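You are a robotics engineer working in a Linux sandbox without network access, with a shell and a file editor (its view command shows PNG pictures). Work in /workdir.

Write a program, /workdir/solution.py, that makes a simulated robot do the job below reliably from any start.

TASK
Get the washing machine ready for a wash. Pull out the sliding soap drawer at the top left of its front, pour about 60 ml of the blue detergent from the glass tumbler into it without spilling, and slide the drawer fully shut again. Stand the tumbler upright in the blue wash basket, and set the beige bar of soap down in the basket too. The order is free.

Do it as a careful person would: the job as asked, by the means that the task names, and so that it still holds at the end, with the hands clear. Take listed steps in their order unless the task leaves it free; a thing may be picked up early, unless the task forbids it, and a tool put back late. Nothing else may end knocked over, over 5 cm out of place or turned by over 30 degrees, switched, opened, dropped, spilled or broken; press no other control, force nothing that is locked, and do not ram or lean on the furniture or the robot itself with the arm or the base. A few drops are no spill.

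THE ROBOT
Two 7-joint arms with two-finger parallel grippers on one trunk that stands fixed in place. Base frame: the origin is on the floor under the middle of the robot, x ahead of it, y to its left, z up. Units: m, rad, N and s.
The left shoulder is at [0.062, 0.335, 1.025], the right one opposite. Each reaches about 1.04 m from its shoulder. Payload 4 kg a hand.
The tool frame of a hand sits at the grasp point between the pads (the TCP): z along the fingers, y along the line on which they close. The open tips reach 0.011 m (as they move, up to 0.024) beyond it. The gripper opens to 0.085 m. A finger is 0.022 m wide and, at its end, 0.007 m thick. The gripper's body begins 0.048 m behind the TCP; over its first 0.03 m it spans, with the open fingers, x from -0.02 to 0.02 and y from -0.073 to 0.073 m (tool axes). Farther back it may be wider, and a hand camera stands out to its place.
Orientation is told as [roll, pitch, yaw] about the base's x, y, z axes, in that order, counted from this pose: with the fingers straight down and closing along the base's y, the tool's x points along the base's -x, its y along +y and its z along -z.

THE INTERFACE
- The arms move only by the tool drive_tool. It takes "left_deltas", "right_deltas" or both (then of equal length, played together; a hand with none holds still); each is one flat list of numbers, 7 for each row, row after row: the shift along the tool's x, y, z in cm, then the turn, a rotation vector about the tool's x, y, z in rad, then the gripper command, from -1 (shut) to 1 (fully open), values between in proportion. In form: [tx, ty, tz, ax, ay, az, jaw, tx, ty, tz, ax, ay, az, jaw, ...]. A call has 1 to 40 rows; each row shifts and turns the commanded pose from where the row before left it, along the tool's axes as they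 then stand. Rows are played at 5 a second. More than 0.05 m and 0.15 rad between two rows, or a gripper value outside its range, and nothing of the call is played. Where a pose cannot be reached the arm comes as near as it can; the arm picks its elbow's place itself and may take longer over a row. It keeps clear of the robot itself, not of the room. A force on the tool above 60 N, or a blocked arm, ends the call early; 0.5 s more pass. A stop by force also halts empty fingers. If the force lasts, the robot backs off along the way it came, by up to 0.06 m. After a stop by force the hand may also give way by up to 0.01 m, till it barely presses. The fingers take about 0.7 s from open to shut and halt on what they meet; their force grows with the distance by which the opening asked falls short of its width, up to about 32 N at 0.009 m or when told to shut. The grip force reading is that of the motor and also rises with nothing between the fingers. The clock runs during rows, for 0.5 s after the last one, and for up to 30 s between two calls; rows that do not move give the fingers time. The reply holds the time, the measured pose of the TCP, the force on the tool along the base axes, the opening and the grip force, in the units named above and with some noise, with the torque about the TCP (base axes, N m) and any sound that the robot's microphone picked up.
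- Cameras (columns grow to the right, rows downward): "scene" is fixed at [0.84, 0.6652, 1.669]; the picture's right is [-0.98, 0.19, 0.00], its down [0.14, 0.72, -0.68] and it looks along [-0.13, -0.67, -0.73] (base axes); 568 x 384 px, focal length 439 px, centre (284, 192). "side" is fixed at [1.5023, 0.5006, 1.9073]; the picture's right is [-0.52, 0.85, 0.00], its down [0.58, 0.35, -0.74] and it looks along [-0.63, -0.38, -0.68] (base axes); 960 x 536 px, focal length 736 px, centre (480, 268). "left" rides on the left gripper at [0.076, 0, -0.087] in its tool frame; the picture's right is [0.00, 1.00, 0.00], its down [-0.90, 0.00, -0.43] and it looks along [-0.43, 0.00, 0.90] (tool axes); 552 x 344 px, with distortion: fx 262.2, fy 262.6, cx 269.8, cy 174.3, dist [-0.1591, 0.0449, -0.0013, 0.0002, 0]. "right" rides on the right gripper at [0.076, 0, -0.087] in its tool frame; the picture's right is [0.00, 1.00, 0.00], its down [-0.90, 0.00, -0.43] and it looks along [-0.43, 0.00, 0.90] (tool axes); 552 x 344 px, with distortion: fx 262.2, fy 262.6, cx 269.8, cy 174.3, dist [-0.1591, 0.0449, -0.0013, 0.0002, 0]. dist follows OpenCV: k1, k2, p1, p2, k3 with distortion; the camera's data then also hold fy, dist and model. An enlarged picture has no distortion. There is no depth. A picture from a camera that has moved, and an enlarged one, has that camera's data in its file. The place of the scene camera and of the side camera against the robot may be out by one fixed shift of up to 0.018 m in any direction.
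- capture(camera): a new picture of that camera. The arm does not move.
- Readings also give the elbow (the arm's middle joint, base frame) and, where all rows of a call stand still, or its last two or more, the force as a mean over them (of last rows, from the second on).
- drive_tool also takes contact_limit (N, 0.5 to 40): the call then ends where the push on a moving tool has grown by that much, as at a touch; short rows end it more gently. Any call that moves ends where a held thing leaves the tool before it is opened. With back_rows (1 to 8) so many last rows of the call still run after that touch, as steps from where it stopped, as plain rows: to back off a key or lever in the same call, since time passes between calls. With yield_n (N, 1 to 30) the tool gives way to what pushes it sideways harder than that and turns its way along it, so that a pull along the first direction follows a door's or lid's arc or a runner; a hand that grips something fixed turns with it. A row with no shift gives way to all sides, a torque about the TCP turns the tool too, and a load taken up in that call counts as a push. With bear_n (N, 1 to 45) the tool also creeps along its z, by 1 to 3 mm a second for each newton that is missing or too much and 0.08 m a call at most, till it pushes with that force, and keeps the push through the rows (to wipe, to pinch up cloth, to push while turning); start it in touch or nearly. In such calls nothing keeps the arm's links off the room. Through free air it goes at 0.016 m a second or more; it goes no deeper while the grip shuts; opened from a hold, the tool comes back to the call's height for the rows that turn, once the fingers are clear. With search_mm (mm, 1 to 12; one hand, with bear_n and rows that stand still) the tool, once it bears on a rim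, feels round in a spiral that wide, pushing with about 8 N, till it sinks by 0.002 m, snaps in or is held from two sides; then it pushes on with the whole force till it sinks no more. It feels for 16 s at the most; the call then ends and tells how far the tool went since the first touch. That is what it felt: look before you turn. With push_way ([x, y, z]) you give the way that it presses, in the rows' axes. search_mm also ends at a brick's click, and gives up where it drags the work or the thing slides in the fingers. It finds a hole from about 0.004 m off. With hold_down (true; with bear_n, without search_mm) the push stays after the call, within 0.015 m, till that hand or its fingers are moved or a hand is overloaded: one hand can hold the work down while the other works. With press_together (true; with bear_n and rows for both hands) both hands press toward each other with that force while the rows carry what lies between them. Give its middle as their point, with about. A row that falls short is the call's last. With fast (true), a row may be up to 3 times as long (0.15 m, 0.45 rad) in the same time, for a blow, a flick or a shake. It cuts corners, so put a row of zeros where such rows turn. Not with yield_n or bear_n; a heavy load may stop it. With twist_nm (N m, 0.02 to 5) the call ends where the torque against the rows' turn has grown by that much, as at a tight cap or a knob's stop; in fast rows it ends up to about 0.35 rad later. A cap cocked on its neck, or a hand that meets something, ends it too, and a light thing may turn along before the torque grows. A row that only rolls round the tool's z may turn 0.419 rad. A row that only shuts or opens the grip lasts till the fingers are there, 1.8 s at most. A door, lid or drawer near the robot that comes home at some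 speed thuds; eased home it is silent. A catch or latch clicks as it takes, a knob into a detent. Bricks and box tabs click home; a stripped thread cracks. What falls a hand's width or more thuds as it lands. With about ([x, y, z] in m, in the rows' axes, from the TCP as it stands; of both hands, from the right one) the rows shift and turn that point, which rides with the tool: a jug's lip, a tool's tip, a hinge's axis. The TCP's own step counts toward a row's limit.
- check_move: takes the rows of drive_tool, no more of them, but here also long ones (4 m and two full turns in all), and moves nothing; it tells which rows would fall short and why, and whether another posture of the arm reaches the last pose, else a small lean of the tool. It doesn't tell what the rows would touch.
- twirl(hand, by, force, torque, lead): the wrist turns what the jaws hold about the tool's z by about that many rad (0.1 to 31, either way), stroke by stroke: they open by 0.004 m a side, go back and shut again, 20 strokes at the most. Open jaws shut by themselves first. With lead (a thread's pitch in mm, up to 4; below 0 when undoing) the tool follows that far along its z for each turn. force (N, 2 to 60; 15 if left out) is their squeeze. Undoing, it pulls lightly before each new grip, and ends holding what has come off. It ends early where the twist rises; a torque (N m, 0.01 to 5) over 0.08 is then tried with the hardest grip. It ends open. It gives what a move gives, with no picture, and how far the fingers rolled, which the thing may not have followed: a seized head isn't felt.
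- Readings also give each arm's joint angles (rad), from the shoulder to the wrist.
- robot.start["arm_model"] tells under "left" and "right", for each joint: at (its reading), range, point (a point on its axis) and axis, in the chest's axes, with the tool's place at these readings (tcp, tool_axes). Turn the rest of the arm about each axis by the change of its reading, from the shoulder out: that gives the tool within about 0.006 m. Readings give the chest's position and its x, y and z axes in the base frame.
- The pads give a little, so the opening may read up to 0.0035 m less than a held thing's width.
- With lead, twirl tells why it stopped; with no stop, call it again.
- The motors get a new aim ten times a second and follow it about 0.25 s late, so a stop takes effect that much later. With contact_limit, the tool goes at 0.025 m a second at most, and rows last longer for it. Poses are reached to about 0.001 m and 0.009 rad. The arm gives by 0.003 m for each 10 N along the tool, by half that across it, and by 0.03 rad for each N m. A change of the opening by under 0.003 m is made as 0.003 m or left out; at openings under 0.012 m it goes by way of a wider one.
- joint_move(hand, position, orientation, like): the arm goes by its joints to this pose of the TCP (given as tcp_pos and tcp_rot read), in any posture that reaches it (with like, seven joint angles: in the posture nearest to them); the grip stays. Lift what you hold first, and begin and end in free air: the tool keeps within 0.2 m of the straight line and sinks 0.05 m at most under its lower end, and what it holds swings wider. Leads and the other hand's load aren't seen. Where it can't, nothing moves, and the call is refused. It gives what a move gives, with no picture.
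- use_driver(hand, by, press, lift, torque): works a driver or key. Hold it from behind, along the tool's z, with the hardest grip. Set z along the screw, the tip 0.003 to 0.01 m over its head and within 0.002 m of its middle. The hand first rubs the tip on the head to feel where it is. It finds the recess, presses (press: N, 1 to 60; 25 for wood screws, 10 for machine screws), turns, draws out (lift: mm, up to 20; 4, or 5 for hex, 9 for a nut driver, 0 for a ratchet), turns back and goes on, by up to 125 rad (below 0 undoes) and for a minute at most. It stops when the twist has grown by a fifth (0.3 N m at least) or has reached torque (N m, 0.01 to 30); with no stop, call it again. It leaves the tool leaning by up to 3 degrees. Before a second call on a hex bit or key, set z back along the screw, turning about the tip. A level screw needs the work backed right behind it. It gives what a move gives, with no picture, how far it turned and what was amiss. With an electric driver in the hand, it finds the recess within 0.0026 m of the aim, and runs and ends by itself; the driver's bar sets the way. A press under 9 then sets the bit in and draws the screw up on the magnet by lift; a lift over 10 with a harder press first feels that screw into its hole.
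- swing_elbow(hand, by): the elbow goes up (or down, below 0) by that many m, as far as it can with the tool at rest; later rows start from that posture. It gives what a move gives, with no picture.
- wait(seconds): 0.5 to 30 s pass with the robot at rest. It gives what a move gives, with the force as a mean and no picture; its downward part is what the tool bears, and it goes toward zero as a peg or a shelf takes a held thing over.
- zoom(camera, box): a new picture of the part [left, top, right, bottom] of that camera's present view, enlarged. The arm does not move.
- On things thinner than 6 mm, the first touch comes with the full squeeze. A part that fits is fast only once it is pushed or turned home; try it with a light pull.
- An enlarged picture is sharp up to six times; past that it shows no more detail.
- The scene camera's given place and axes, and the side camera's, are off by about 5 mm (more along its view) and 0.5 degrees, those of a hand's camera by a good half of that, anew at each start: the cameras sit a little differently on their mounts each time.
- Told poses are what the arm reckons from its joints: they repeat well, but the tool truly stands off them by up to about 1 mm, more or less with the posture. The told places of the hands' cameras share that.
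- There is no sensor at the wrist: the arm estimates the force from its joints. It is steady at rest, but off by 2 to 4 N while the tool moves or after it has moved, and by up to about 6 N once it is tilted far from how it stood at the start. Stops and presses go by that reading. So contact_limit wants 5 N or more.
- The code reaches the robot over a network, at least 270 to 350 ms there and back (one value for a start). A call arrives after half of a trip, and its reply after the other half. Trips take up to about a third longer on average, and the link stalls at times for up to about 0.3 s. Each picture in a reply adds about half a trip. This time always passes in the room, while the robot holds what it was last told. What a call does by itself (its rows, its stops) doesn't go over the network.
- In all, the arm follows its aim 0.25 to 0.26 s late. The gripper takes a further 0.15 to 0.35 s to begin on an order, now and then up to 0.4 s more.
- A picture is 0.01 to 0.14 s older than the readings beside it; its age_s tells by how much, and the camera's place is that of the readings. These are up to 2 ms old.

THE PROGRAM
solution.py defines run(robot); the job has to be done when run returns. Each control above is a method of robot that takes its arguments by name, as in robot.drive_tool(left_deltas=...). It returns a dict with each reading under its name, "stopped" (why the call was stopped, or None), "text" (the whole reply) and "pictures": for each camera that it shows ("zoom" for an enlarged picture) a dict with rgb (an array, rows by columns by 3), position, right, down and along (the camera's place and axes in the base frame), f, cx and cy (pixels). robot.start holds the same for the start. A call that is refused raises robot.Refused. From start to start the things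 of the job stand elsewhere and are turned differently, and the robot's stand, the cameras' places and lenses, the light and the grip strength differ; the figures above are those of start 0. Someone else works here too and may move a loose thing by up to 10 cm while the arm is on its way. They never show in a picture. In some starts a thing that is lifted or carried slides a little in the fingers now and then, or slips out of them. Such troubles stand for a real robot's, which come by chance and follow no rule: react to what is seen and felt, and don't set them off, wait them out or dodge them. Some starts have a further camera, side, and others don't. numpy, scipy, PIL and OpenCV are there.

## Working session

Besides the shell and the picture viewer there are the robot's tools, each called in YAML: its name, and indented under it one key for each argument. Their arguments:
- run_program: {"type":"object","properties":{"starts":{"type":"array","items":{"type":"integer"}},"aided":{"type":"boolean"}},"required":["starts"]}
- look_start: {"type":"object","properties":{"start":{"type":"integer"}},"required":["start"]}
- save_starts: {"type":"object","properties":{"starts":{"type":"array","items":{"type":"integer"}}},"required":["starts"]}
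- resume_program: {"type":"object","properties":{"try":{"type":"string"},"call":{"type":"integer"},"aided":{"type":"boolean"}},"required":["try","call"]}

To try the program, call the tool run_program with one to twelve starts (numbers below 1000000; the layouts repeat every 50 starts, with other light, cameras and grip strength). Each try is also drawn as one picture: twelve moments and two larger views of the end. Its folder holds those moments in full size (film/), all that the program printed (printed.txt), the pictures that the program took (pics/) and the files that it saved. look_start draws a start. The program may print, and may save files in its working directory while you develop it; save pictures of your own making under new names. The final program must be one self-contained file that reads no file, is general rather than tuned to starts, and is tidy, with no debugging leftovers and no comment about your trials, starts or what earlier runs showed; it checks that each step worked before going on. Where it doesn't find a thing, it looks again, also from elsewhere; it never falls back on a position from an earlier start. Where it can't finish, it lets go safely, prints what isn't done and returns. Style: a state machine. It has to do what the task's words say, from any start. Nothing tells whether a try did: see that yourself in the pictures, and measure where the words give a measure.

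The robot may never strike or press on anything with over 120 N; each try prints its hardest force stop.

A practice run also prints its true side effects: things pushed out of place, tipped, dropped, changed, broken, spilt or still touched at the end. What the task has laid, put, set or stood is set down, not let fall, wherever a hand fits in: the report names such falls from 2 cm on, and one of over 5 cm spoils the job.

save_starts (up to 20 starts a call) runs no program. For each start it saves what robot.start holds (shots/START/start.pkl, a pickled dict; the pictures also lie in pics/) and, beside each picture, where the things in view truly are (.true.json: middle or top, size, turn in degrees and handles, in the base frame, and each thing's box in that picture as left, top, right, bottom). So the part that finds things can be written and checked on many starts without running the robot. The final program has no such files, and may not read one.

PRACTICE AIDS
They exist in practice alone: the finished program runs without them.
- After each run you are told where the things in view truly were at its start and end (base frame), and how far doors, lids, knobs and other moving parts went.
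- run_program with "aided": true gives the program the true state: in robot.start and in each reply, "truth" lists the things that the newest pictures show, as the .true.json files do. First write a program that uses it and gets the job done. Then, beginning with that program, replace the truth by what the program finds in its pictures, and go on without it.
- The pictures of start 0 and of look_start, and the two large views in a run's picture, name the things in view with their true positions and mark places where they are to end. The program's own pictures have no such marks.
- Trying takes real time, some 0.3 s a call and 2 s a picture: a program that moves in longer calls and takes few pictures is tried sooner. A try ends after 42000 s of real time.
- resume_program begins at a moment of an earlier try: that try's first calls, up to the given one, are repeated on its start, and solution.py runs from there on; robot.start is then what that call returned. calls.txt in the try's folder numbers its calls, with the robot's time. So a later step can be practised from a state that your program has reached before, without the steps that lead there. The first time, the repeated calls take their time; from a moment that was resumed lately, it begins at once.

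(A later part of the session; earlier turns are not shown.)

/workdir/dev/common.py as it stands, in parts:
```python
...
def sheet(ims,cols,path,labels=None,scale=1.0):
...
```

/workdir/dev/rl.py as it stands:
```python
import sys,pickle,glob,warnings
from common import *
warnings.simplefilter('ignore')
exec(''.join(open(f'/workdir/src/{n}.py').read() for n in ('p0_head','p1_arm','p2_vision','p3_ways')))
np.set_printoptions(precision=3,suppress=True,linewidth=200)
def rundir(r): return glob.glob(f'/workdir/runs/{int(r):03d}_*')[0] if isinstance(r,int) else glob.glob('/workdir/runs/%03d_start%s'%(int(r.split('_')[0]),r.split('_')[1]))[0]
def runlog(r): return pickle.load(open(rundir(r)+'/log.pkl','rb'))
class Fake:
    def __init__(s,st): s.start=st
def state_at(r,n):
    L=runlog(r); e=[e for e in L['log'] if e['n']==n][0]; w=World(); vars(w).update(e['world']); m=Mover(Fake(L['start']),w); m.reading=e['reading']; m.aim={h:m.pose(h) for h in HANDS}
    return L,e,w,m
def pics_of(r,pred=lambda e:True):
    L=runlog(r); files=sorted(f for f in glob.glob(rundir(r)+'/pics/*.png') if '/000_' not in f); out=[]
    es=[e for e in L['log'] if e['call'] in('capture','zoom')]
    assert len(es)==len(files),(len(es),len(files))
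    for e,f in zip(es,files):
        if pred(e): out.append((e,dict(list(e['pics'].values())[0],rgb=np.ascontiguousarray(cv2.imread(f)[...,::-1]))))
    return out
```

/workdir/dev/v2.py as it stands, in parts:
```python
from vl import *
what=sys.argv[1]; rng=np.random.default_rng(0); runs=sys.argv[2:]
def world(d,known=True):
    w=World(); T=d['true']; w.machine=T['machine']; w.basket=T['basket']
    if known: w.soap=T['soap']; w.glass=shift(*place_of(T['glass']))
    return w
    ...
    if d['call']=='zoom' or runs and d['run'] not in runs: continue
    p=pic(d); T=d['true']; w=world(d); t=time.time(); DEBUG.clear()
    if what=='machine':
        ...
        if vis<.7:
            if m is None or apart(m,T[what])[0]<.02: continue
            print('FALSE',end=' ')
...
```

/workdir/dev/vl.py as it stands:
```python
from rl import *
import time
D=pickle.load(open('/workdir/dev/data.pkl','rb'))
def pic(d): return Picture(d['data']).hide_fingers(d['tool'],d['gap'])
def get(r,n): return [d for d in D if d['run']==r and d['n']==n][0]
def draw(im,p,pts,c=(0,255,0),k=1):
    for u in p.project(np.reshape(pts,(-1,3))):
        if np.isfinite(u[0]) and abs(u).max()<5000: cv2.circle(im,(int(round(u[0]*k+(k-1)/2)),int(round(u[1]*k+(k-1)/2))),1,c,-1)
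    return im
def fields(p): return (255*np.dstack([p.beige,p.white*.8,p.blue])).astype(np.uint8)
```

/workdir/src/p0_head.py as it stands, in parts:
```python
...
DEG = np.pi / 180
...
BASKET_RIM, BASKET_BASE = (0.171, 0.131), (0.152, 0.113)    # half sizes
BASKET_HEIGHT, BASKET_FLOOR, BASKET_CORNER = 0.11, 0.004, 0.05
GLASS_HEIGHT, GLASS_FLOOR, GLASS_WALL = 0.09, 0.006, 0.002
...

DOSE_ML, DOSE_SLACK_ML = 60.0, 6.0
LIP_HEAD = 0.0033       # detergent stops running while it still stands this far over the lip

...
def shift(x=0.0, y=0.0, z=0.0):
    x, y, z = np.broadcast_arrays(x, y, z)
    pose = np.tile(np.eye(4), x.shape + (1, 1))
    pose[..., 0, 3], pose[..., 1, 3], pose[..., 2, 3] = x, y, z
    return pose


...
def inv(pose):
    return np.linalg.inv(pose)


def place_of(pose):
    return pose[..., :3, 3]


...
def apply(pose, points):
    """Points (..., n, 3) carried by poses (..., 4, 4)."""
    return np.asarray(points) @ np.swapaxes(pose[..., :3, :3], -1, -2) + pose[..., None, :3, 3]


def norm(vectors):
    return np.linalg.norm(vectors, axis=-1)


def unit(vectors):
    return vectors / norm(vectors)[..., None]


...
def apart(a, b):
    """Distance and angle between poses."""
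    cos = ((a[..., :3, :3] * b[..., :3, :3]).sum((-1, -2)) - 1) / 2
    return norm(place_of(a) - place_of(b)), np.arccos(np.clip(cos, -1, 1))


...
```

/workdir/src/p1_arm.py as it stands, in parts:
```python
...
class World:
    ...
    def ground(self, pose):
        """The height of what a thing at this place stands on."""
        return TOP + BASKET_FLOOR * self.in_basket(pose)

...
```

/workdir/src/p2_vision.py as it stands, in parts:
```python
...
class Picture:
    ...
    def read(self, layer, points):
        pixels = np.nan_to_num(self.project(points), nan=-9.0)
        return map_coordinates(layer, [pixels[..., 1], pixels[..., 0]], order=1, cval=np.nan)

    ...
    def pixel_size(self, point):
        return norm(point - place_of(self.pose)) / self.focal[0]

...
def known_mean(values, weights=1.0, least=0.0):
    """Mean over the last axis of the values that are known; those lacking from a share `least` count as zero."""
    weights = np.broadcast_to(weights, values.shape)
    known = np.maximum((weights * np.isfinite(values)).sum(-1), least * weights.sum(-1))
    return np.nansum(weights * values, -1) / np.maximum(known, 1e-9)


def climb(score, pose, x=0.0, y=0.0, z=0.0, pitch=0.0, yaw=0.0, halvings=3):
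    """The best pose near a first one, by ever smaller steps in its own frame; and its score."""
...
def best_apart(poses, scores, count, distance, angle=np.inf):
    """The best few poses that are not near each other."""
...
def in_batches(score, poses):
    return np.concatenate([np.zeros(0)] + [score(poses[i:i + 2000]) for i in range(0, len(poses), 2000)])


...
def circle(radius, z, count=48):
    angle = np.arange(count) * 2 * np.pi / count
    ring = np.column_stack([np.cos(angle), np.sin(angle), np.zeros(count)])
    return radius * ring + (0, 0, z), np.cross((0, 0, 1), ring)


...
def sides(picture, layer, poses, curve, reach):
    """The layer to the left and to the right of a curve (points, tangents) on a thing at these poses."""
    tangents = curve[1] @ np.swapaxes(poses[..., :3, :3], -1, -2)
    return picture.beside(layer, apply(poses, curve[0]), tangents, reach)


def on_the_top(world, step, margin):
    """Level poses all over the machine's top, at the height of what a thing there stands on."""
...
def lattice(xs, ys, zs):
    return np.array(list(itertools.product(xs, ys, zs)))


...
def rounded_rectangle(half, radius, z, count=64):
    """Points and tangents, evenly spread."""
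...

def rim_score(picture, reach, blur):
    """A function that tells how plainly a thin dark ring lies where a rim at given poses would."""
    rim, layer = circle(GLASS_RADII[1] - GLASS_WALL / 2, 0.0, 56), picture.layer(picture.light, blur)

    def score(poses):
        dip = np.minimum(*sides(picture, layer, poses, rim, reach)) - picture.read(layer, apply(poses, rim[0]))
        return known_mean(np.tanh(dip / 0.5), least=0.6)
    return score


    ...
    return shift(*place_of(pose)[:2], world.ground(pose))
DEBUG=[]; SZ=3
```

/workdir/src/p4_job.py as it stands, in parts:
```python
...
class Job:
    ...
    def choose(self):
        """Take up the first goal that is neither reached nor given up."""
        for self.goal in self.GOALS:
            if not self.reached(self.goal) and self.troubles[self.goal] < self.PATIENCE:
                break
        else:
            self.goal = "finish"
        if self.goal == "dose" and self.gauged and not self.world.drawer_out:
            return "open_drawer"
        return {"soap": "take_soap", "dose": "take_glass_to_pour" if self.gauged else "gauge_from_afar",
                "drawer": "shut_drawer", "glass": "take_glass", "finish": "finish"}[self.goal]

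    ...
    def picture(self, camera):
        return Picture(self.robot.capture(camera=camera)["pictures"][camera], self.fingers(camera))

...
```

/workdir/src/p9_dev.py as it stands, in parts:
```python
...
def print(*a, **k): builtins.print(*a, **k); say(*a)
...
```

```bash
cd /workdir/dev; python - <<'EOF'
f='/workdir/src/p2_vision.py'; s=open(f).read()
a=s.index("def rim_score"); b=s.index("DEBUG=[]")
s=s[:a]+'''def rim_score(picture, pixel, slack):
    """A function that tells how plainly a thin dark ring lies within `slack` of a rim at given poses."""
    def disc(radius):
        return cv2.getStructuringElement(cv2.MORPH_ELLIPSE, (2 * int(round(radius)) + 1,) * 2)

    light = cv2.GaussianBlur(picture.light, (0, 0), max(0.0003 / pixel, 0.5))
    thin = np.tanh(cv2.morphologyEx(light, cv2.MORPH_BLACKHAT, disc(max(0.0025 / pixel, 2))) / 0.4)
    layer = picture.layer(cv2.dilate(thin, disc(0.6 * slack / pixel)), max(0.6 * slack / pixel, 0.3))
    rim, reach = circle(RIM_RADIUS, 0.0, 56), max(0.0025, 2.2 * pixel) + 1.5 * slack

    def score(poses):
        around = np.mean(sides(picture, layer, poses, rim, reach), 0)
        return known_mean(picture.read(layer, apply(poses, rim[0])) - around, least=0.6)
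    return score


def fit_rim(picture, rims, pitch=0.0):
    """The rim that fits the picture best, setting out from the likeliest of the given ones; and its score."""
    pixel = picture.pixel_size(np.median(place_of(rims), 0))
    firsts = best_apart(rims, in_batches(rim_score(picture, pixel, 0.0018), rims), 6, 0.006, 8 * DEG)
    fits = []
    for rim in firsts:
        pixel = picture.pixel_size(place_of(rim))
        for slack in (0.0012, 0.0003):
            rim, score = climb(rim_score(picture, pixel, slack), rim, *[0.001 + slack] * 3, pitch=pitch, halvings=2)
        fits.append((rim, score))
    DEBUG.append(np.array([max(f[1] for f in fits), max([0] + [f[1] for f in fits if apart(f[0], max(fits, key=lambda fit: fit[1])[0])[0] > 0.012])]))
    return max(fits, key=lambda fit: fit[1])


def find_glass(picture, world):
    """The upright tumbler by its rim over dark detergent."""
    spots = on_the_top(world, 0.0025, 0.02)
    axis = apply(spots, lattice([0], [0], (0.015, 0.03, 0.045)))
    rims = spots[(picture.read(picture.layer(picture.light, 1), axis) < -0.7).any(1)] @ shift(z=GLASS_HEIGHT)
    near = np.zeros(len(rims), bool) if world.glass is None else norm((place_of(rims) - place_of(world.glass))[:, :2]) < 0.015
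    for likely in (rims[near], rims):
        if len(likely):
            rim, score = fit_rim(picture, likely)
            height = rim[2, 3] - GLASS_HEIGHT - world.ground(rim)
            DEBUG[-1] = np.r_[DEBUG[-1], 1000 * height]
            if score > 0.27 and abs(height) < 0.02:
                return shift(*place_of(rim)[:2], world.ground(rim))
    return None
'''+s[b:]
open(f,'w').write(s)
f='/workdir/src/p0_head.py'; s=open(f).read()
if 'RIM_RADIUS' not in s: s=s.replace("\nDOSE_ML,","RIM_RADIUS = 0.0308                                         # of the dark ring as which the rim shows\n\nDOSE_ML,",1).replace("rim\n\nRIM","rim\nRIM")
open(f,'w').write(s)
s=open('/workdir/dev/v2.py').read()
s=s.replace("w=world(d);","w=world(d,not os.environ.get('U'));").replace("from vl import *","from vl import *\nimport os").replace("            if m is None or apart","            if m is None and DEBUG: print('NONE',DEBUG[-1][0].round(2))\n            if m is None or apart")
open('/workdir/dev/v2.py','w').write(s)
EOF
export OMP_NUM_THREADS=1; U=1 python v2.py glass > p1.txt 2>&1 & python v2.py glass > p2.txt 2>&1; wait; grep -v NONE p1.txt | paste - - - | cut -c1-190; grep NONE p1.txt | sort | tail -4;  diff <(grep -v NONE p1.txt | awk '{print $1,$2,$NF}') <(grep -v NONE p2.txt| awk '{print $1,$2,$NF}') | grep None
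```

```text
11_2 8 urvey [ 0.44  0.24 -7.93] [-3 -7] 	11_2 56 _pour [ 0.61  0.21 -2.97] [ 0 -5] 	11_2 60 _pour [ 0.56  0.25 -3.75] [-1 -4] 
11_2 62 _pour [ 0.59  0.24 -3.85] [-1 -4] 	11_2 89 gauge [ 0.64  0.29 -3.87] [-2 -4] 	11_2 108 glass [ 0.77  0.26 -1.65] [-1 -1] 
11_2 110 glass [ 0.92  0.28 -0.1 ] [-2  0] 	11_2 112 glass [ 0.94  0.24 -0.1 ] [-1  0] 	11_2 125 stow [ 0.66  0.25 -0.65] [-1  0] 
12_1 7 urvey [0.63 0.13 6.48] [2 1] 	12_1 101 _pour [0.62 0.19 6.58] [-5 -1] 	12_1 105 _pour [0.56 0.29 4.4 ] [-3  0] 
12_1 107 _pour [0.55 0.38 4.62] [-4 -1] 	12_1 134 gauge [0.71 0.22 6.15] [-4  0] 	12_1 143 hings [0.49 0.44 2.2 ] [ 397 -172] 
12_1 152 hings [0.49 0.45 2.2 ] [ 389 -167] 	12_1 187 glass [0.77 0.28 0.1 ] [-3  0] 	12_1 189 glass [0.84 0.27 0.65] [-3  0] 
12_1 191 glass [0.9  0.19 0.  ] [-2  0] 	12_1 204 stow [ 0.59  0.2  -4.07] [-3 -1] 	12_7 10 urvey [0.62 0.2  0.88] [ 3 -2] 
12_7 109 _pour [0.62 0.24 1.63] [4 0] 	12_7 113 _pour [ 0.49  0.21 -0.65] [ 2 -2] 	12_7 115 _pour [ 0.51  0.22 -0.1 ] [ 3 -1] 
12_7 142 gauge [0.67 0.23 1.3 ] [3 1] 	12_7 164 glass [ 0.8   0.28 -0.32] [3 0] 	12_7 166 glass [0.86 0.26 0.13] [2 0] 
12_7 168 glass [ 0.91  0.19 -0.1 ] [3 0] 	12_7 181 stow [ 0.74  0.27 -1.97] [4 1] 	12_31 5 urvey [ 0.55  0.16 -7.13] [ 0 -3] 
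FALSE 12_31 20 stow [0.41 0.34 6.05] [-136  -29] 	FALSE 12_31 25 stow [0.4  0.38 6.8 ] [-137  -29] 	12_31 44 _pour [ 0.54  0.28 -1.65] [-1 -2] 
12_31 48 _pour [ 0.55  0.23 -1.65] [-3 -3] 	12_31 50 _pour [ 0.49  0.26 -1.43] [-2 -3] 	12_31 77 gauge [ 0.69  0.24 -2.42] [-3 -3] 
12_31 87 glass [ 0.79  0.25 -4.82] [-2 -3] 	12_31 89 glass [ 0.83  0.24 -3.72] [-2 -3] 	12_31 91 glass [ 0.86  0.18 -3.95] [-3 -4] 
12_31 104 stow [ 0.7   0.24 -7.02] [-1 -4] 	12_48 8 urvey [ 0.5   0.21 -3.85] [3 2] 	FALSE 12_48 19 _soap [  0.27   0.27 -13.9 ] [192 196] 
FALSE 12_48 28 hings [  0.27   0.27 -12.77] [193 195] 	FALSE 12_48 32 _soap [  0.3    0.28 -14.  ] [193 195] 	FALSE 12_48 54 hings [  0.29   0.27 -15.75] [189 198] 
12_48 103 _pour [ 0.53  0.2  -1.1 ] [1 2] 	12_48 107 _pour [ 0.47  0.22 -1.55] [1 4] 	12_48 109 _pour [ 0.5   0.29 -1.  ] [1 3] 
12_48 136 gauge [ 0.69  0.22 -1.22] [1 3] 	12_48 153 glass [ 0.84  0.29 -2.2 ] [-2 -1] 	12_48 155 glass [ 0.91  0.29 -1.65] [-2  0] 
12_48 157 glass [ 0.92  0.26 -2.2 ] [-2  0] 	13_1 7 urvey [0.61 0.16 6.38] [3 1] 	13_7 10 urvey [0.61 0.19 1.65] [ 2 -2] 
13_31 5 urvey [ 0.57  0.16 -7.38] [ 0 -3] 	13_48 8 urvey [ 0.5   0.21 -4.6 ] [2 2] 	14_1 7 urvey [0.62 0.15 4.95] [3 2] 
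14_7 10 urvey [0.63 0.19 0.23] [ 2 -3] 	14_48 8 urvey [ 0.48  0.21 -4.07] [2 2] 	
NONE 0.25
NONE 0.25
NONE 0.25
NONE 0.25
```

```bash
cd /workdir/dev; python - <<'EOF'
f='/workdir/src/p2_vision.py'; s=open(f).read()
a=s.index("def rim_score"); b=s.index("def find_glass")
s=s[:a]+'''def fit_rim(picture, rims, pitch=0.0):
    """The rim, a thin dark ring, setting out from the likeliest of the given poses; and how plainly it shows."""
    ring = circle(RIM_RADIUS, 0.0, 56)

    def disc(radius):
        return cv2.getStructuringElement(cv2.MORPH_ELLIPSE, (2 * int(round(radius)) + 1,) * 2)

    def roughly(pixel, slack):
        light = cv2.GaussianBlur(picture.light, (0, 0), max(0.0003 / pixel, 0.5))
        thin = np.tanh(cv2.morphologyEx(light, cv2.MORPH_BLACKHAT, disc(max(0.0025 / pixel, 2))) / 0.4)
        layer = picture.layer(cv2.dilate(thin, disc(slack / pixel)), slack / pixel)
        reach = max(0.0025, 2.2 * pixel) + 2.5 * slack
        return lambda poses: known_mean(picture.read(layer, apply(poses, ring[0]))
                                        - np.mean(sides(picture, layer, poses, ring, reach), 0), least=0.6)

    def closely(pixel):
        layer, reach = picture.layer(picture.light, max(0.0004 / pixel, 0.5)), max(0.0022, 2 * pixel)
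        return lambda poses: known_mean(np.tanh(3 * (np.minimum(*sides(picture, layer, poses, ring, reach))
                                                     - picture.read(layer, apply(poses, ring[0])))), least=0.6)

    scores = in_batches(roughly(picture.pixel_size(np.median(place_of(rims), 0)), 0.0011), rims)
    fits = []
    for rim in best_apart(rims, scores, 6, 0.006, 8 * DEG):
        pixel = picture.pixel_size(place_of(rim))
        rim, _ = climb(roughly(pixel, 0.0007), rim, 0.002, 0.002, 0.002, pitch, halvings=1)
        fits.append(climb(closely(pixel), rim, 0.001, 0.001, 0.001, pitch / 2))
    DEBUG.append(np.array([max(f[1] for f in fits), max([0] + [f[1] for f in fits if apart(f[0], max(fits, key=lambda fit: fit[1])[0])[0] > 0.012])]))
    return max(fits, key=lambda fit: fit[1])


'''+s[b:]
s=s.replace("score > 0.27 and","score > 0.3 and")
open(f,'w').write(s)
EOF
export OMP_NUM_THREADS=1; U=1 python v2.py glass > p1.txt 2>&1 & python v2.py basket > p2.txt 2>&1; wait; grep -v NONE p1.txt | cut -d' ' -f1,2,4- | tr -s ' ' | paste - - - - | cut -c1-190; grep NONE p1.txt | sort | tail -4; cut -d' ' -f1,2,4- p2.txt | tr -s ' ' | paste - - - - | cut -c1-200
```

```text
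11_2 8 [ 0.2 0.11 -7.5 ] None	11_2 56 [ 0.6 0.08 -3. ] [ 0 -5] 	11_2 60 [ 0.57 0.18 -3.38] [ 0 -4] 	11_2 62 [ 0.58 0.2 -3.5 ] [ 0 -4] 
11_2 89 [ 0.56 0.11 -3.38] [-1 -4] 	11_2 108 [ 0.81 0.24 -2.62] [-2 -1] 	11_2 110 [ 0.97 0.17 -0.5 ] [-2 0] 	11_2 112 [0.98 0.18 0. ] [-1 0] 
11_2 125 [ 0.7 0.03 -0.62] [-2 0] 	12_1 7 [0.42 0.09 1.13] [3 5] 	12_1 101 [0.66 0.16 7. ] [-5 -1] 	12_1 105 [0.39 0.13 4. ] [-3 0] 
12_1 107 [0.47 0.29 4.5 ] [-5 -1] 	12_1 134 [0.74 0.16 6.5 ] [-5 0] 	12_1 143 [0.43 0.31 2.13] [ 394 -171] 	12_1 152 [0.42 0.3 2. ] [ 390 -169] 
12_1 187 [ 0.78 0.24 -0.25] [-3 0] 	12_1 189 [0.86 0.24 0.25] [-3 0] 	12_1 191 [0.92 0.18 0.12] [-2 0] 	12_1 204 [ 0.58 0.02 -4.37] [-3 -1] 
12_7 10 [0.43 0.17 3.62] [3 0] 	12_7 109 [0.65 0.11 2.75] [5 1] 	12_7 113 [0.37 0.06 1.5 ] [3 0] 	12_7 115 [0.46 0.11 0.13] [3 0] 
12_7 142 [0.71 0.15 1.5 ] [4 1] 	12_7 164 [ 0.8 0.22 -0.38] [3 0] 	12_7 166 [ 0.94 0.13 -0.38] [2 0] 	12_7 168 [0.97 0.08 0.25] [3 0] 
12_7 181 [ 0.74 0.08 -3. ] [4 1] 	12_31 5 [ 0.3 0.01 -4.25] [0 0] 	12_31 44 [ 0.51 0.14 -1.25] [-1 -2] 	12_31 48 [ 0.45 0.1 -1.87] [-3 -3] 
12_31 50 [ 0.44 0.16 -1.62] [-2 -3] 	12_31 77 [ 0.68 0.14 -1.13] [-2 -2] 	12_31 87 [ 0.73 0.07 -4.62] [-2 -3] 	12_31 89 [ 0.78 0.2 -3.62] [-2 -4] 
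12_31 91 [ 0.88 0.15 -4. ] [-3 -4] 	12_31 104 [ 0.62 0.09 -7.62] [-1 -4] 	12_48 8 [ 0.22 0.09 -2.38] None	12_48 103 [ 0.47 0.09 -0.12] [2 2] 
12_48 107 [ 0.43 0.1 -2.12] [1 3] 	12_48 109 [ 0.45 0.16 -2. ] [1 3] 	12_48 136 [ 0.7 0.04 -0.87] [2 3] 	12_48 153 [ 0.87 0.16 -2.5 ] [-2 -1] 
12_48 155 [ 0.96 0.28 -2. ] [-2 0] 	12_48 157 [ 0.98 0.21 -2.37] [-2 0] 	13_1 7 [0.41 0.14 1.5 ] [3 5] 	13_7 10 [0.42 0.16 4.25] [2 0] 
13_31 5 [ 0.33 0.01 -4.37] [0 0] 	13_48 8 [ 0.21 0.11 -3.75] None	14_1 7 [0.41 0.09 1.12] [3 5] 	14_7 10 [ 0.35 0.16 -3. ] [ 2 -5] 
14_48 8 [ 0.23 0.1 -1.88] None			
NONE 0.23
NONE 0.24
NONE 0.24
NONE 0.29
11_2 8 [0.75 0.28 0.98] [4 1] 0	11_2 18 [0.59 0.09 0.98] [-1 -3] -1	11_2 20 [0.33 0. 0. ] [-37 -42] -88	11_2 22 [0.27 0. 0. ] [ 0 -3] 1
11_2 28 [0.53 0.52 0.84] [9 1] -3	11_2 33 [0.82 0.47 0.86] [8 2] -3	11_2 56 [1.52 0.67 0.95] [4 3] 1	11_2 60 [0.76 0.5 0.78] [-19 8] -2
11_2 62 [0.61 0.41 0.74] [22 4] 21	11_2 67 [1. 0.45 0.94] [0 2] 1	11_2 69 [0.64 0.19 0.96] [ 22 -11] 12	11_2 71 [0. 0. 0.] [-235 203] -23
11_2 73 [0. 0. 0.] [-235 203] -23	11_2 75 [0. 0. 0.] [-235 203] -23	11_2 77 [0.03 0.09 0.17] [182 335] 70	11_2 82 [0.63 0.22 0.96] [-4 13] -8
11_2 84 [1.35 0.81 0.96] [9 2] 0	11_2 89 [1.58 1. 0.94] [ 7 -1] 1	11_2 108 [1. 0.39 0.92] [ 8 -4] 2	11_2 110 [0.87 0.2 1. ] [ 1 -5] 1
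11_2 112 [0.76 0.19 1. ] [ 2 -4] 1	11_2 117 [0.99 0.42 0.92] [ 5 -6] 2	11_2 119 [0.14 0.05 0.72] [-161 25] 2	11_2 125 [0.67 0.39 0.76] [42 36] 90
12_1 7 [0.34 0. 0. ] [-4 9] 1	12_1 16 [0.02 0. 0. ] [ 11 -24] -62	12_1 18 [0. 0.06 0. ] [ 172 -316] -70	12_1 20 [0. 0.03 0. ] [ 168 -315] -44
12_1 25 [0.02 0. 0. ] [45 42] 88	12_1 31 [0. 0.08 0. ] [ 175 -315] -69	12_1 33 [0. 0.08 0. ] [ 195 -310] -76	12_1 38 [0.01 0. 0. ] [ -1 -69] -8
12_1 42 [0.01 0.02 0. ] [ 34 -157] 20	12_1 44 [0. 0.06 0. ] [ 175 -315] -69	12_1 46 [0. 0.05 0. ] [ 191 -310] -78	12_1 57 [0. 0.06 0. ] [ 175 -315] -70
12_1 77 [0.03 0. 0. ] [ 5 -99] 4	12_1 101 [0.82 1. 0.65] [14 11] -2	12_1 105 [0.9 0.55 0.89] [-30 35] 2	12_1 107 [0.8 0.48 0.84] [25 27] -9
12_1 112 [0.99 0.66 0.8 ] [26 29] 3	12_1 114 [0.56 0.14 0.67] [69 35] 75	12_1 116 [0. 0. 0.] [ 440 -261] -79	12_1 118 [0. 0. 0.] [ 440 -261] -79
12_1 120 [0. 0. 0.] [ 440 -261] -79	12_1 122 [0.04 0.08 0. ] [ 12 -322] 58	12_1 129 [1.09 0.66 0.88] [31 29] 1	12_1 134 [0.85 0.94 0.75] [24 38] 69
12_1 143 [0.58 1. 0.53] [-43 57] 17	12_1 152 [0.52 1. 0.5 ] [-39 48] 19	12_1 187 [1.28 0.59 0.93] [ 3 -1] 1	12_1 189 [0.79 0.27 1. ] [23 -3] 0
12_1 191 [0.79 0.12 1. ] [ 4 -1] 0	12_1 196 [1.56 1. 0.9 ] [3 0] 0	12_1 198 [0.96 0.5 0.94] [7 2] 1	12_1 204 [1.03 0.5 0.95] [10 1] 1
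12_7 10 [0.4 0. 0. ] [ 4 -2] 1	12_7 17 [0.06 0. 0. ] [ 16 102] 45	12_7 19 [0. 0. 0.] [ 70 337] 72	12_7 21 [0. 0. 0.] [ 30 337] 72
12_7 39 [0.06 0. 0. ] [ 50 143] 39	12_7 109 [1.24 1. 0.77] [ 0 -3] 1	12_7 113 [1.14 0.64 0.94] [ -9 -13] 2	12_7 115 [1.04 0.59 0.92] [-6 -7] -2
12_7 120 [1.06 0.7 0.7 ] [-12 -4] 1	12_7 122 [0.73 0.3 0.97] [ 16 -10] 9	12_7 124 [0. 0. 0.] [-350 337] 0	12_7 126 [0. 0. 0.] [-350 337] 0
12_7 128 [0. 0. 0.] [-350 337] 0	12_7 130 [0.01 0.08 0.2 ] [ 93 300] 49	12_7 135 [0.73 0.3 0.84] [14 -8] 10	12_7 137 [0.93 0.56 0.88] [ 1 -4] 0
12_7 142 [1.15 1. 0.86] [-9 -9] 4	12_7 164 [0.89 0.42 0.97] [3 0] -1	12_7 166 [0.66 0.17 1. ] [12 -1] -1	12_7 168 [0.57 0.12 1. ] [-2 1] -2
12_7 173 [1.16 0.56 0.89] [ 1 -2] 0	12_7 175 [0.71 0.39 0.99] [ 9 -1] 0	12_7 181 [0.95 0.39 1. ] [11 0] 0	12_31 5 [0.74 0.31 0.99] [1 1] 0
12_31 10 [0.57 0.11 0.99] [-1 2] 1	12_31 12 [0.26 0. 0. ] [-4 1] -1	12_31 14 [0.13 0. 0. ] [-1 1] 0	12_31 20 [0.89 0.52 0.96] [3 0] 1
12_31 25 [1.06 0.45 0.97] [4 1] 1	12_31 44 [1.61 1. 0.87] [-1 -4] 0	12_31 48 [1.2 0.59 0.92] [-1 -3] 1	12_31 50 [1.12 0.55 0.97] [-3 -3] 0
12_31 55 [1.33 0.7 0.88] [-2 -3] -1	12_31 57 [0.51 0.16 0.95] [-1 2] -1	12_31 59 [0. 0. 0.] [-198 305] 84	12_31 61 [0. 0. 0.] [-198 305] 84
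12_31 63 [0. 0. 0.] [-198 305] 84	12_31 65 [0.03 0.08 0. ] [248 234] -65	12_31 70 [0.52 0.28 0.96] [0 2] -1	12_31 72 [1.31 0.62 0.94] [-1 -3] 0
12_31 77 [1.63 1. 0.91] [-1 -4] 0	12_31 87 [1.25 0.41 0.99] [ 0 -2] 0	12_31 89 [1.04 0.2 0.97] [-1 -1] -1	12_31 91 [0.93 0.16 0.96] [ 1 -1] -1
12_31 96 [1.79 0.84 0.99] [ 1 -3] 0	12_31 98 [0.63 0.42 0.88] [42 35] -89	12_31 104 [0.86 0.39 1. ] [ 2 -4] 0	12_48 8 [0.5 0.17 0.93] [ 40 -39] -89
12_48 19 [0.74 0.12 0.51] [8 2] 0	12_48 21 [0.51 0. 0. ] [-34 -35] 90	12_48 23 [0.48 0. 0. ] [3 4] -2	12_48 28 [0.82 0.12 0.68] [6 3] 1
12_48 32 [0.82 0.12 0.6 ] [6 3] 0	12_48 34 [0.51 0. 0. ] [-34 -36] 90	12_48 36 [0.49 0. 0. ] [-38 -32] 88	12_48 49 [0.49 0. 0. ] [3 2] -2
12_48 54 [0.81 0.12 0.53] [6 3] 0	12_48 60 [0.52 0. 0. ] [-33 -35] 90	12_48 71 [0.85 0.14 0.71] [5 3] 0	12_48 73 [0.52 0. 0. ] [5 8] 1
12_48 75 [0.52 0. 0. ] [-37 -33] 89	12_48 103 [1.33 1. 0.64] [-4 -9] -1	12_48 107 [1.3 0.66 0.68] [-3 -6] 1	12_48 109 [1.19 0.55 0.71] [-2 -7] 0
12_48 114 [1.15 0.84 0.58] [-4 -4] 0	12_48 116 [0.77 0.33 0.81] [-5 -7] 1	12_48 118 [0. 0. 0.] [-169 441] -73	12_48 120 [0. 0. 0.] [-169 441] -73
12_48 122 [0. 0. 0.] [-169 441] -73	12_48 124 [0.01 0.06 0. ] [183 230] 12	12_48 129 [0.77 0.33 0.83] [-5 -6] 1	12_48 131 [1.11 0.59 0.77] [-6 -3] 0
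12_48 136 [1.26 1. 0.82] [-12 -6] 2	12_48 153 [1.38 0.59 0.95] [6 0] -1	12_48 155 [1.04 0.17 0.95] [0 0] -1	12_48 157 [0.86 0.16 0.99] [0 2] -1
12_48 162 [1.64 0.75 0.96] [4 0] 0	12_48 164 [1.2 0.62 0.93] [ 5 -1] 0	13_1 7 [0.41 0. 0. ] [-3 9] 0	13_1 20 [0. 0.05 0. ] [ 234 -302] -74
13_1 26 [0. 0.05 0. ] [ 234 -302] -74	13_1 32 [0. 0.06 0. ] [ 241 -305] -76	13_1 40 [0. 0.05 0. ] [ 234 -302] -74	13_1 64 [0. 0.02 0. ] [ 210 -304] -88
13_7 10 [0.4 0. 0. ] [ 4 -2] 1	13_7 22 [0. 0. 0.] [ 10 337] 63	13_7 28 [0. 0. 0.] [ 10 337] 63	13_7 37 [0. 0. 0.] [-24 324] 69
13_7 45 [0. 0. 0.] [ 10 337] 63	13_7 51 [0. 0. 0.] [ 10 337] 63	13_7 69 [0. 0. 0.] [ 10 337] 63	13_31 5 [0.74 0.31 0.99] [0 1] 0
13_31 14 [0.01 0. 0. ] [-49 -19] -13	13_31 21 [0.03 0. 0. ] [-61 -31] -19	13_31 29 [0.03 0. 0. ] [-57 -30] -17	13_31 41 [0.03 0. 0. ] [-192 -52] -73
13_31 53 [0.03 0. 0. ] [-190 -53] -73	13_48 8 [0.49 0.17 0.88] [ 39 -39] -89	13_48 23 [0.44 0. 0. ] [-4 -2] -5	14_1 7 [0.39 0. 0. ] [-4 8] 1
14_7 10 [0.4 0. 0. ] [ 5 -1] 1	14_48 8 [0.5 0.17 0.92] [ 41 -38] -89		
```

```bash
cd /workdir/dev; cat > v5.py <<'EOF'
from vl import *
ims=[];lab=[]
for a in sys.argv[1:]:
    r,n=a.split(':'); d=get(r,int(n)); p=pic(d); T=d['true']
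    pts=apply(T['basket'],np.concatenate([rounded_rectangle(BASKET_RIM,BASKET_CORNER,.106,90)[0],rounded_rectangle(BASKET_BASE,.002,.002,70)[0]]))
    im=cv2.resize(d['data']['rgb'],None,fx=1.6,fy=1.6,interpolation=cv2.INTER_CUBIC); draw(im,p,pts,(255,255,0),1.6); ims.append(im[:440]); lab.append(a)
sheet(ims,2,'a.png',lab)
EOF
python v5.py 12_1:101 12_1:196 11_2:33 12_48:162 12_31:25 12_7:142
```

```text
(no output)
```

View /workdir/dev/a.png

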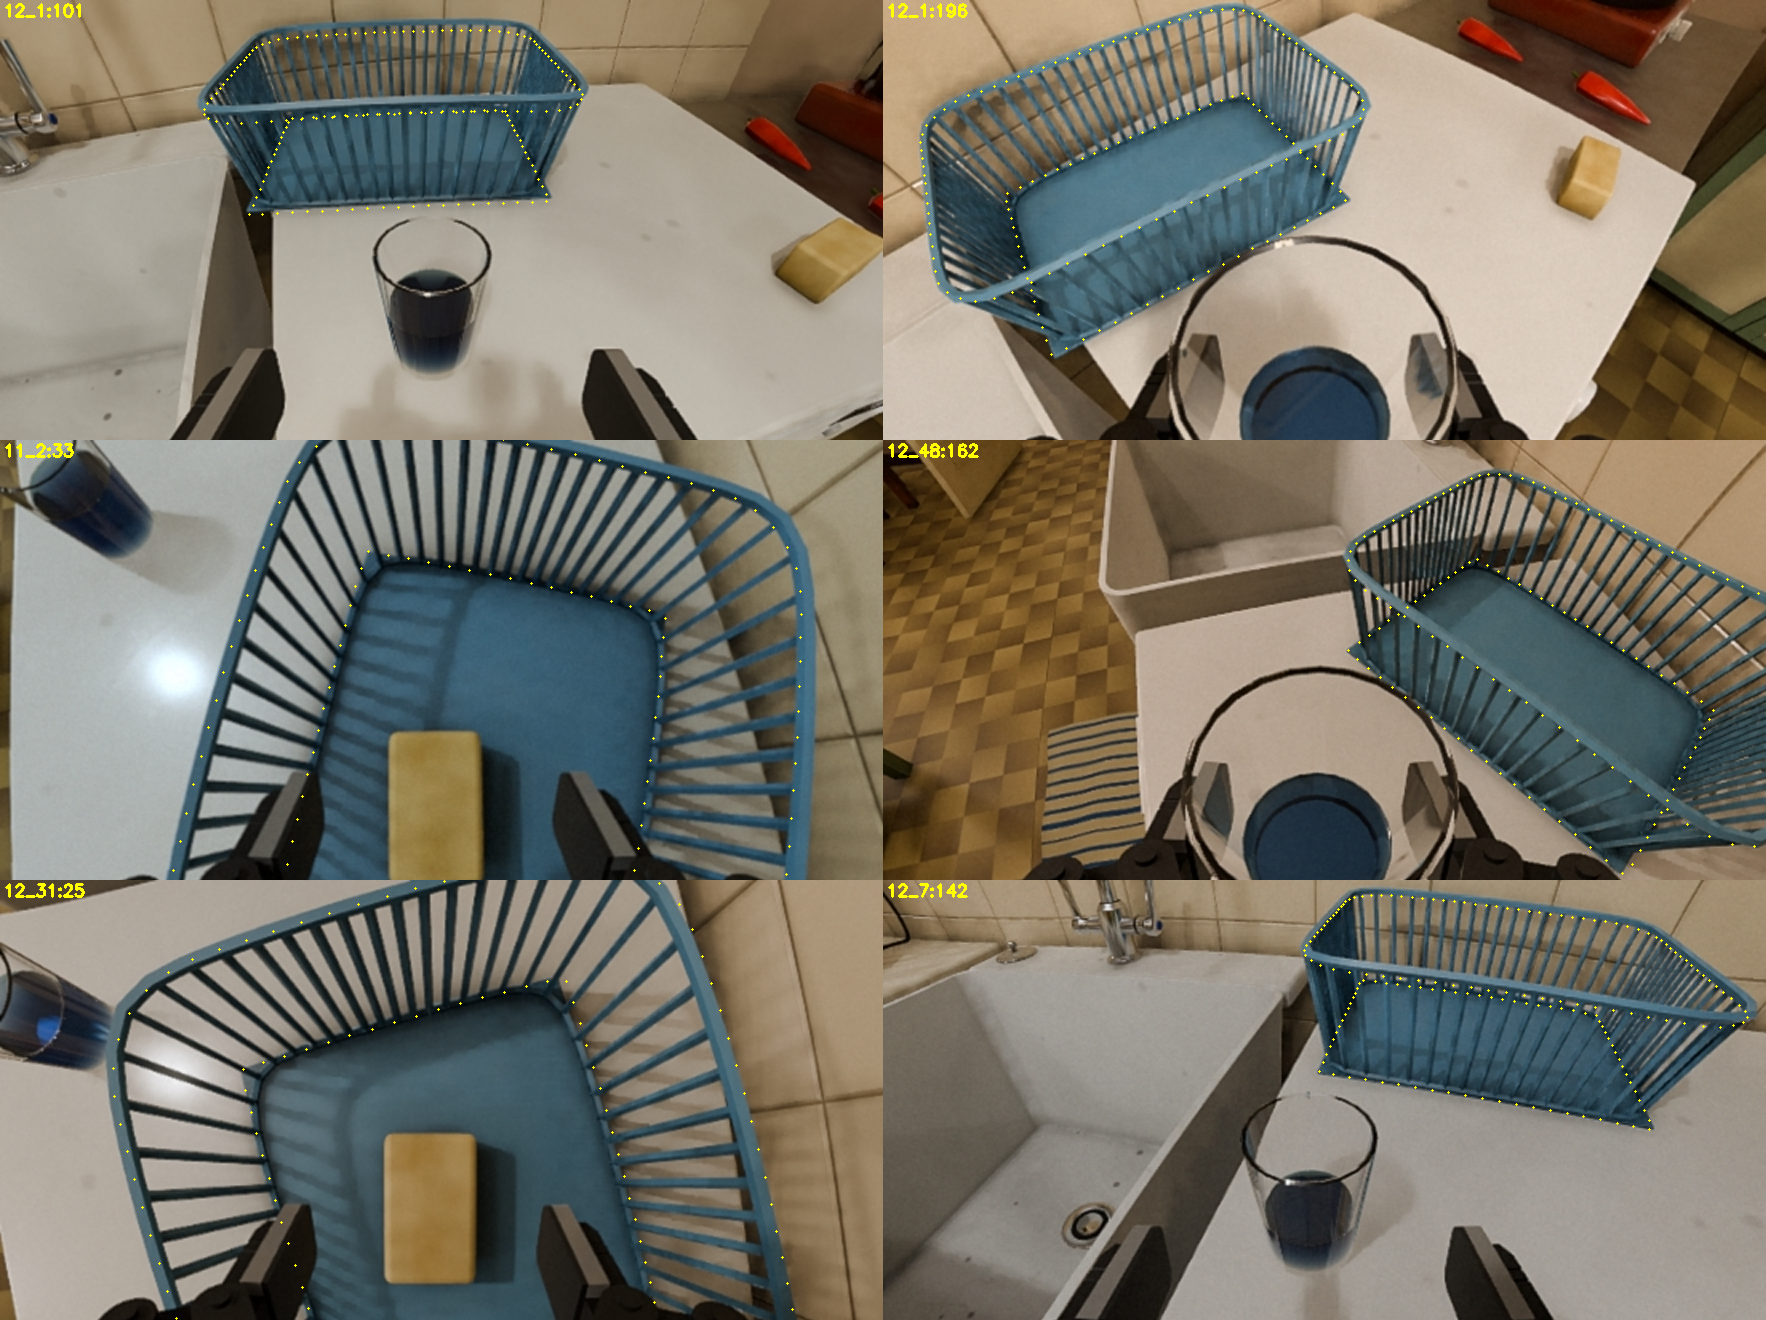

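```bash
cd /workdir/dev; cat > v6.py <<'EOF'
from vl import *
from scipy.optimize import minimize
S=[(pic(d),d['true']['basket']) for d in D if d['call']=='capture' and not d['held'] and d['state'] in('stow','gauge','take_glass','take_glass_to_pour','survey')]
S=[(p,T,p.layer(p.blue,1.0)) for p,T in S]
def sc(v):
    hx,hy,rad,z,tube=v; tot=0
    rim=rounded_rectangle((hx,hy),rad,z,96); n=unit(np.cross(rim[1],(0,0,1)))+(0,0,-.17)
    for p,T,L in S:
        back=((place_of(inv(T)@p.pose)-rim[0])*n).sum(1)<-.02
        a=sides(p,L,T,rim,tube-.0015)[1]; b=sides(p,L,T,rim,tube+.0015)[1]
        tot+=np.nansum((a-b)[back])
    return -tot
for tube in(.003,.004,.005):
    r=minimize(lambda v:sc(np.r_[v,tube]),[.17,.13,.05,.11],method='Nelder-Mead',options=dict(initial_simplex=np.array([.17,.13,.05,.11])+np.r_[np.zeros((1,4)),np.eye(4)*.004],maxfev=150)); print(tube,(r.x*1000).round(1),r.fun)
def sc2(v):
    pl=rounded_rectangle(v[:2],.002,v[2],96); n=unit(np.cross(pl[1],(0,0,1)))+(0,0,-.17)
    return -sum(np.nansum(np.subtract(*sides(p,L,T,pl,.002))[((place_of(inv(T)@p.pose)-pl[0])*n).sum(1)>.02]) for p,T,L in S)
r=minimize(lambda v:sc2(np.r_[v,0.001]),[.152,.113],method='Nelder-Mead'); print(r.x*1000,r.fun)
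EOF
python v6.py
```

```text
0.003 [170.2 127.5  52.4 109.5] -296.73760986328125
0.004 [172.6 127.   53.9 108. ] -287.89447021484375
0.005 [167.3 125.6  45.4 108.5] -298.7485046386719
[151.727 111.656] -770.8593139648438
```

```bash
cd /workdir/dev; cat > v6.py <<'EOF'
from vl import *
from scipy.optimize import minimize
for a in '12_1:101 12_1:196 11_2:33 12_48:162 12_31:25 12_7:142 12_31:96 11_2:89 12_31:77 12_48:136 12_1:204 12_7:181 12_7:173 12_31:104'.split():
    r,n=a.split(':'); d=get(r,int(n)); p=pic(d); T=d['true']['basket']
    def sc(v,reach):
        L=p.layer(p.blue,1.0); P=shift(*v[:3])@T
        rim=rounded_rectangle((.171+v[3],.131+v[3]),.05,.11+v[4],96); n=unit(np.cross(rim[1],(0,0,1)))+(0,0,-.17)
        back=((place_of(inv(T)@p.pose)-rim[0])*n).sum(1)<-.02
        pl=rounded_rectangle((.152,.112),.002,.002,96)
        return -np.nansum(np.subtract(*[sides(p,L,P,rim,.004+k*reach)[1] for k in(-1,1)])[back])-np.nansum(np.subtract(*sides(p,L,P,pl,reach)))+2e4*(v[:3]**2).sum()
    v=np.zeros(5)
    for reach in(.004,.002):
        r=minimize(sc,v,args=(reach,),method='Nelder-Mead',options=dict(initial_simplex=v+np.r_[np.zeros((1,5)),np.eye(5)*.003],maxfev=300)); v=r.x
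    print(a,(v*1000).round(1),round(r.fun))
EOF
python v6.py
```

```text
12_1:101 [-2.1  0.1  5.8 -6.   1.8] -63
12_1:196 [-4.3 -1.3  2.9 -2.8 -5. ] -83
11_2:33 [ 0.3 -1.4  6.6 -4.1 -4.8] -59
12_48:162 [-0.5  4.1  1.3 -3.8 -5.4] -72
12_31:25 [-2.4  2.   2.5 -6.7 -2.6] -58
12_7:142 [ 0.1  3.9  2.  -4.8 -0.6] -73
12_31:96 [-2.3  2.1  5.3 -3.5 -7.7] -85
11_2:89 [ 0.6 10.6  6.2 -8.5 -6.9] -77
12_31:77 [-6.4  3.5  5.1 -6.2 -6.8] -76
12_48:136 [-2.4 -4.1  1.2 -4.7 -2.4] -64
12_1:204 [ -3.6  -0.9   3.8 -10.8   5.6] -53
12_7:181 [ 4.9 -0.3  4.1 -9.1  2.4] -43
12_7:173 [-2.1  5.3  6.4 -1.5 -4.2] -54
12_31:104 [ 3.1  0.1  1.3 -9.5  5.8] -44
```

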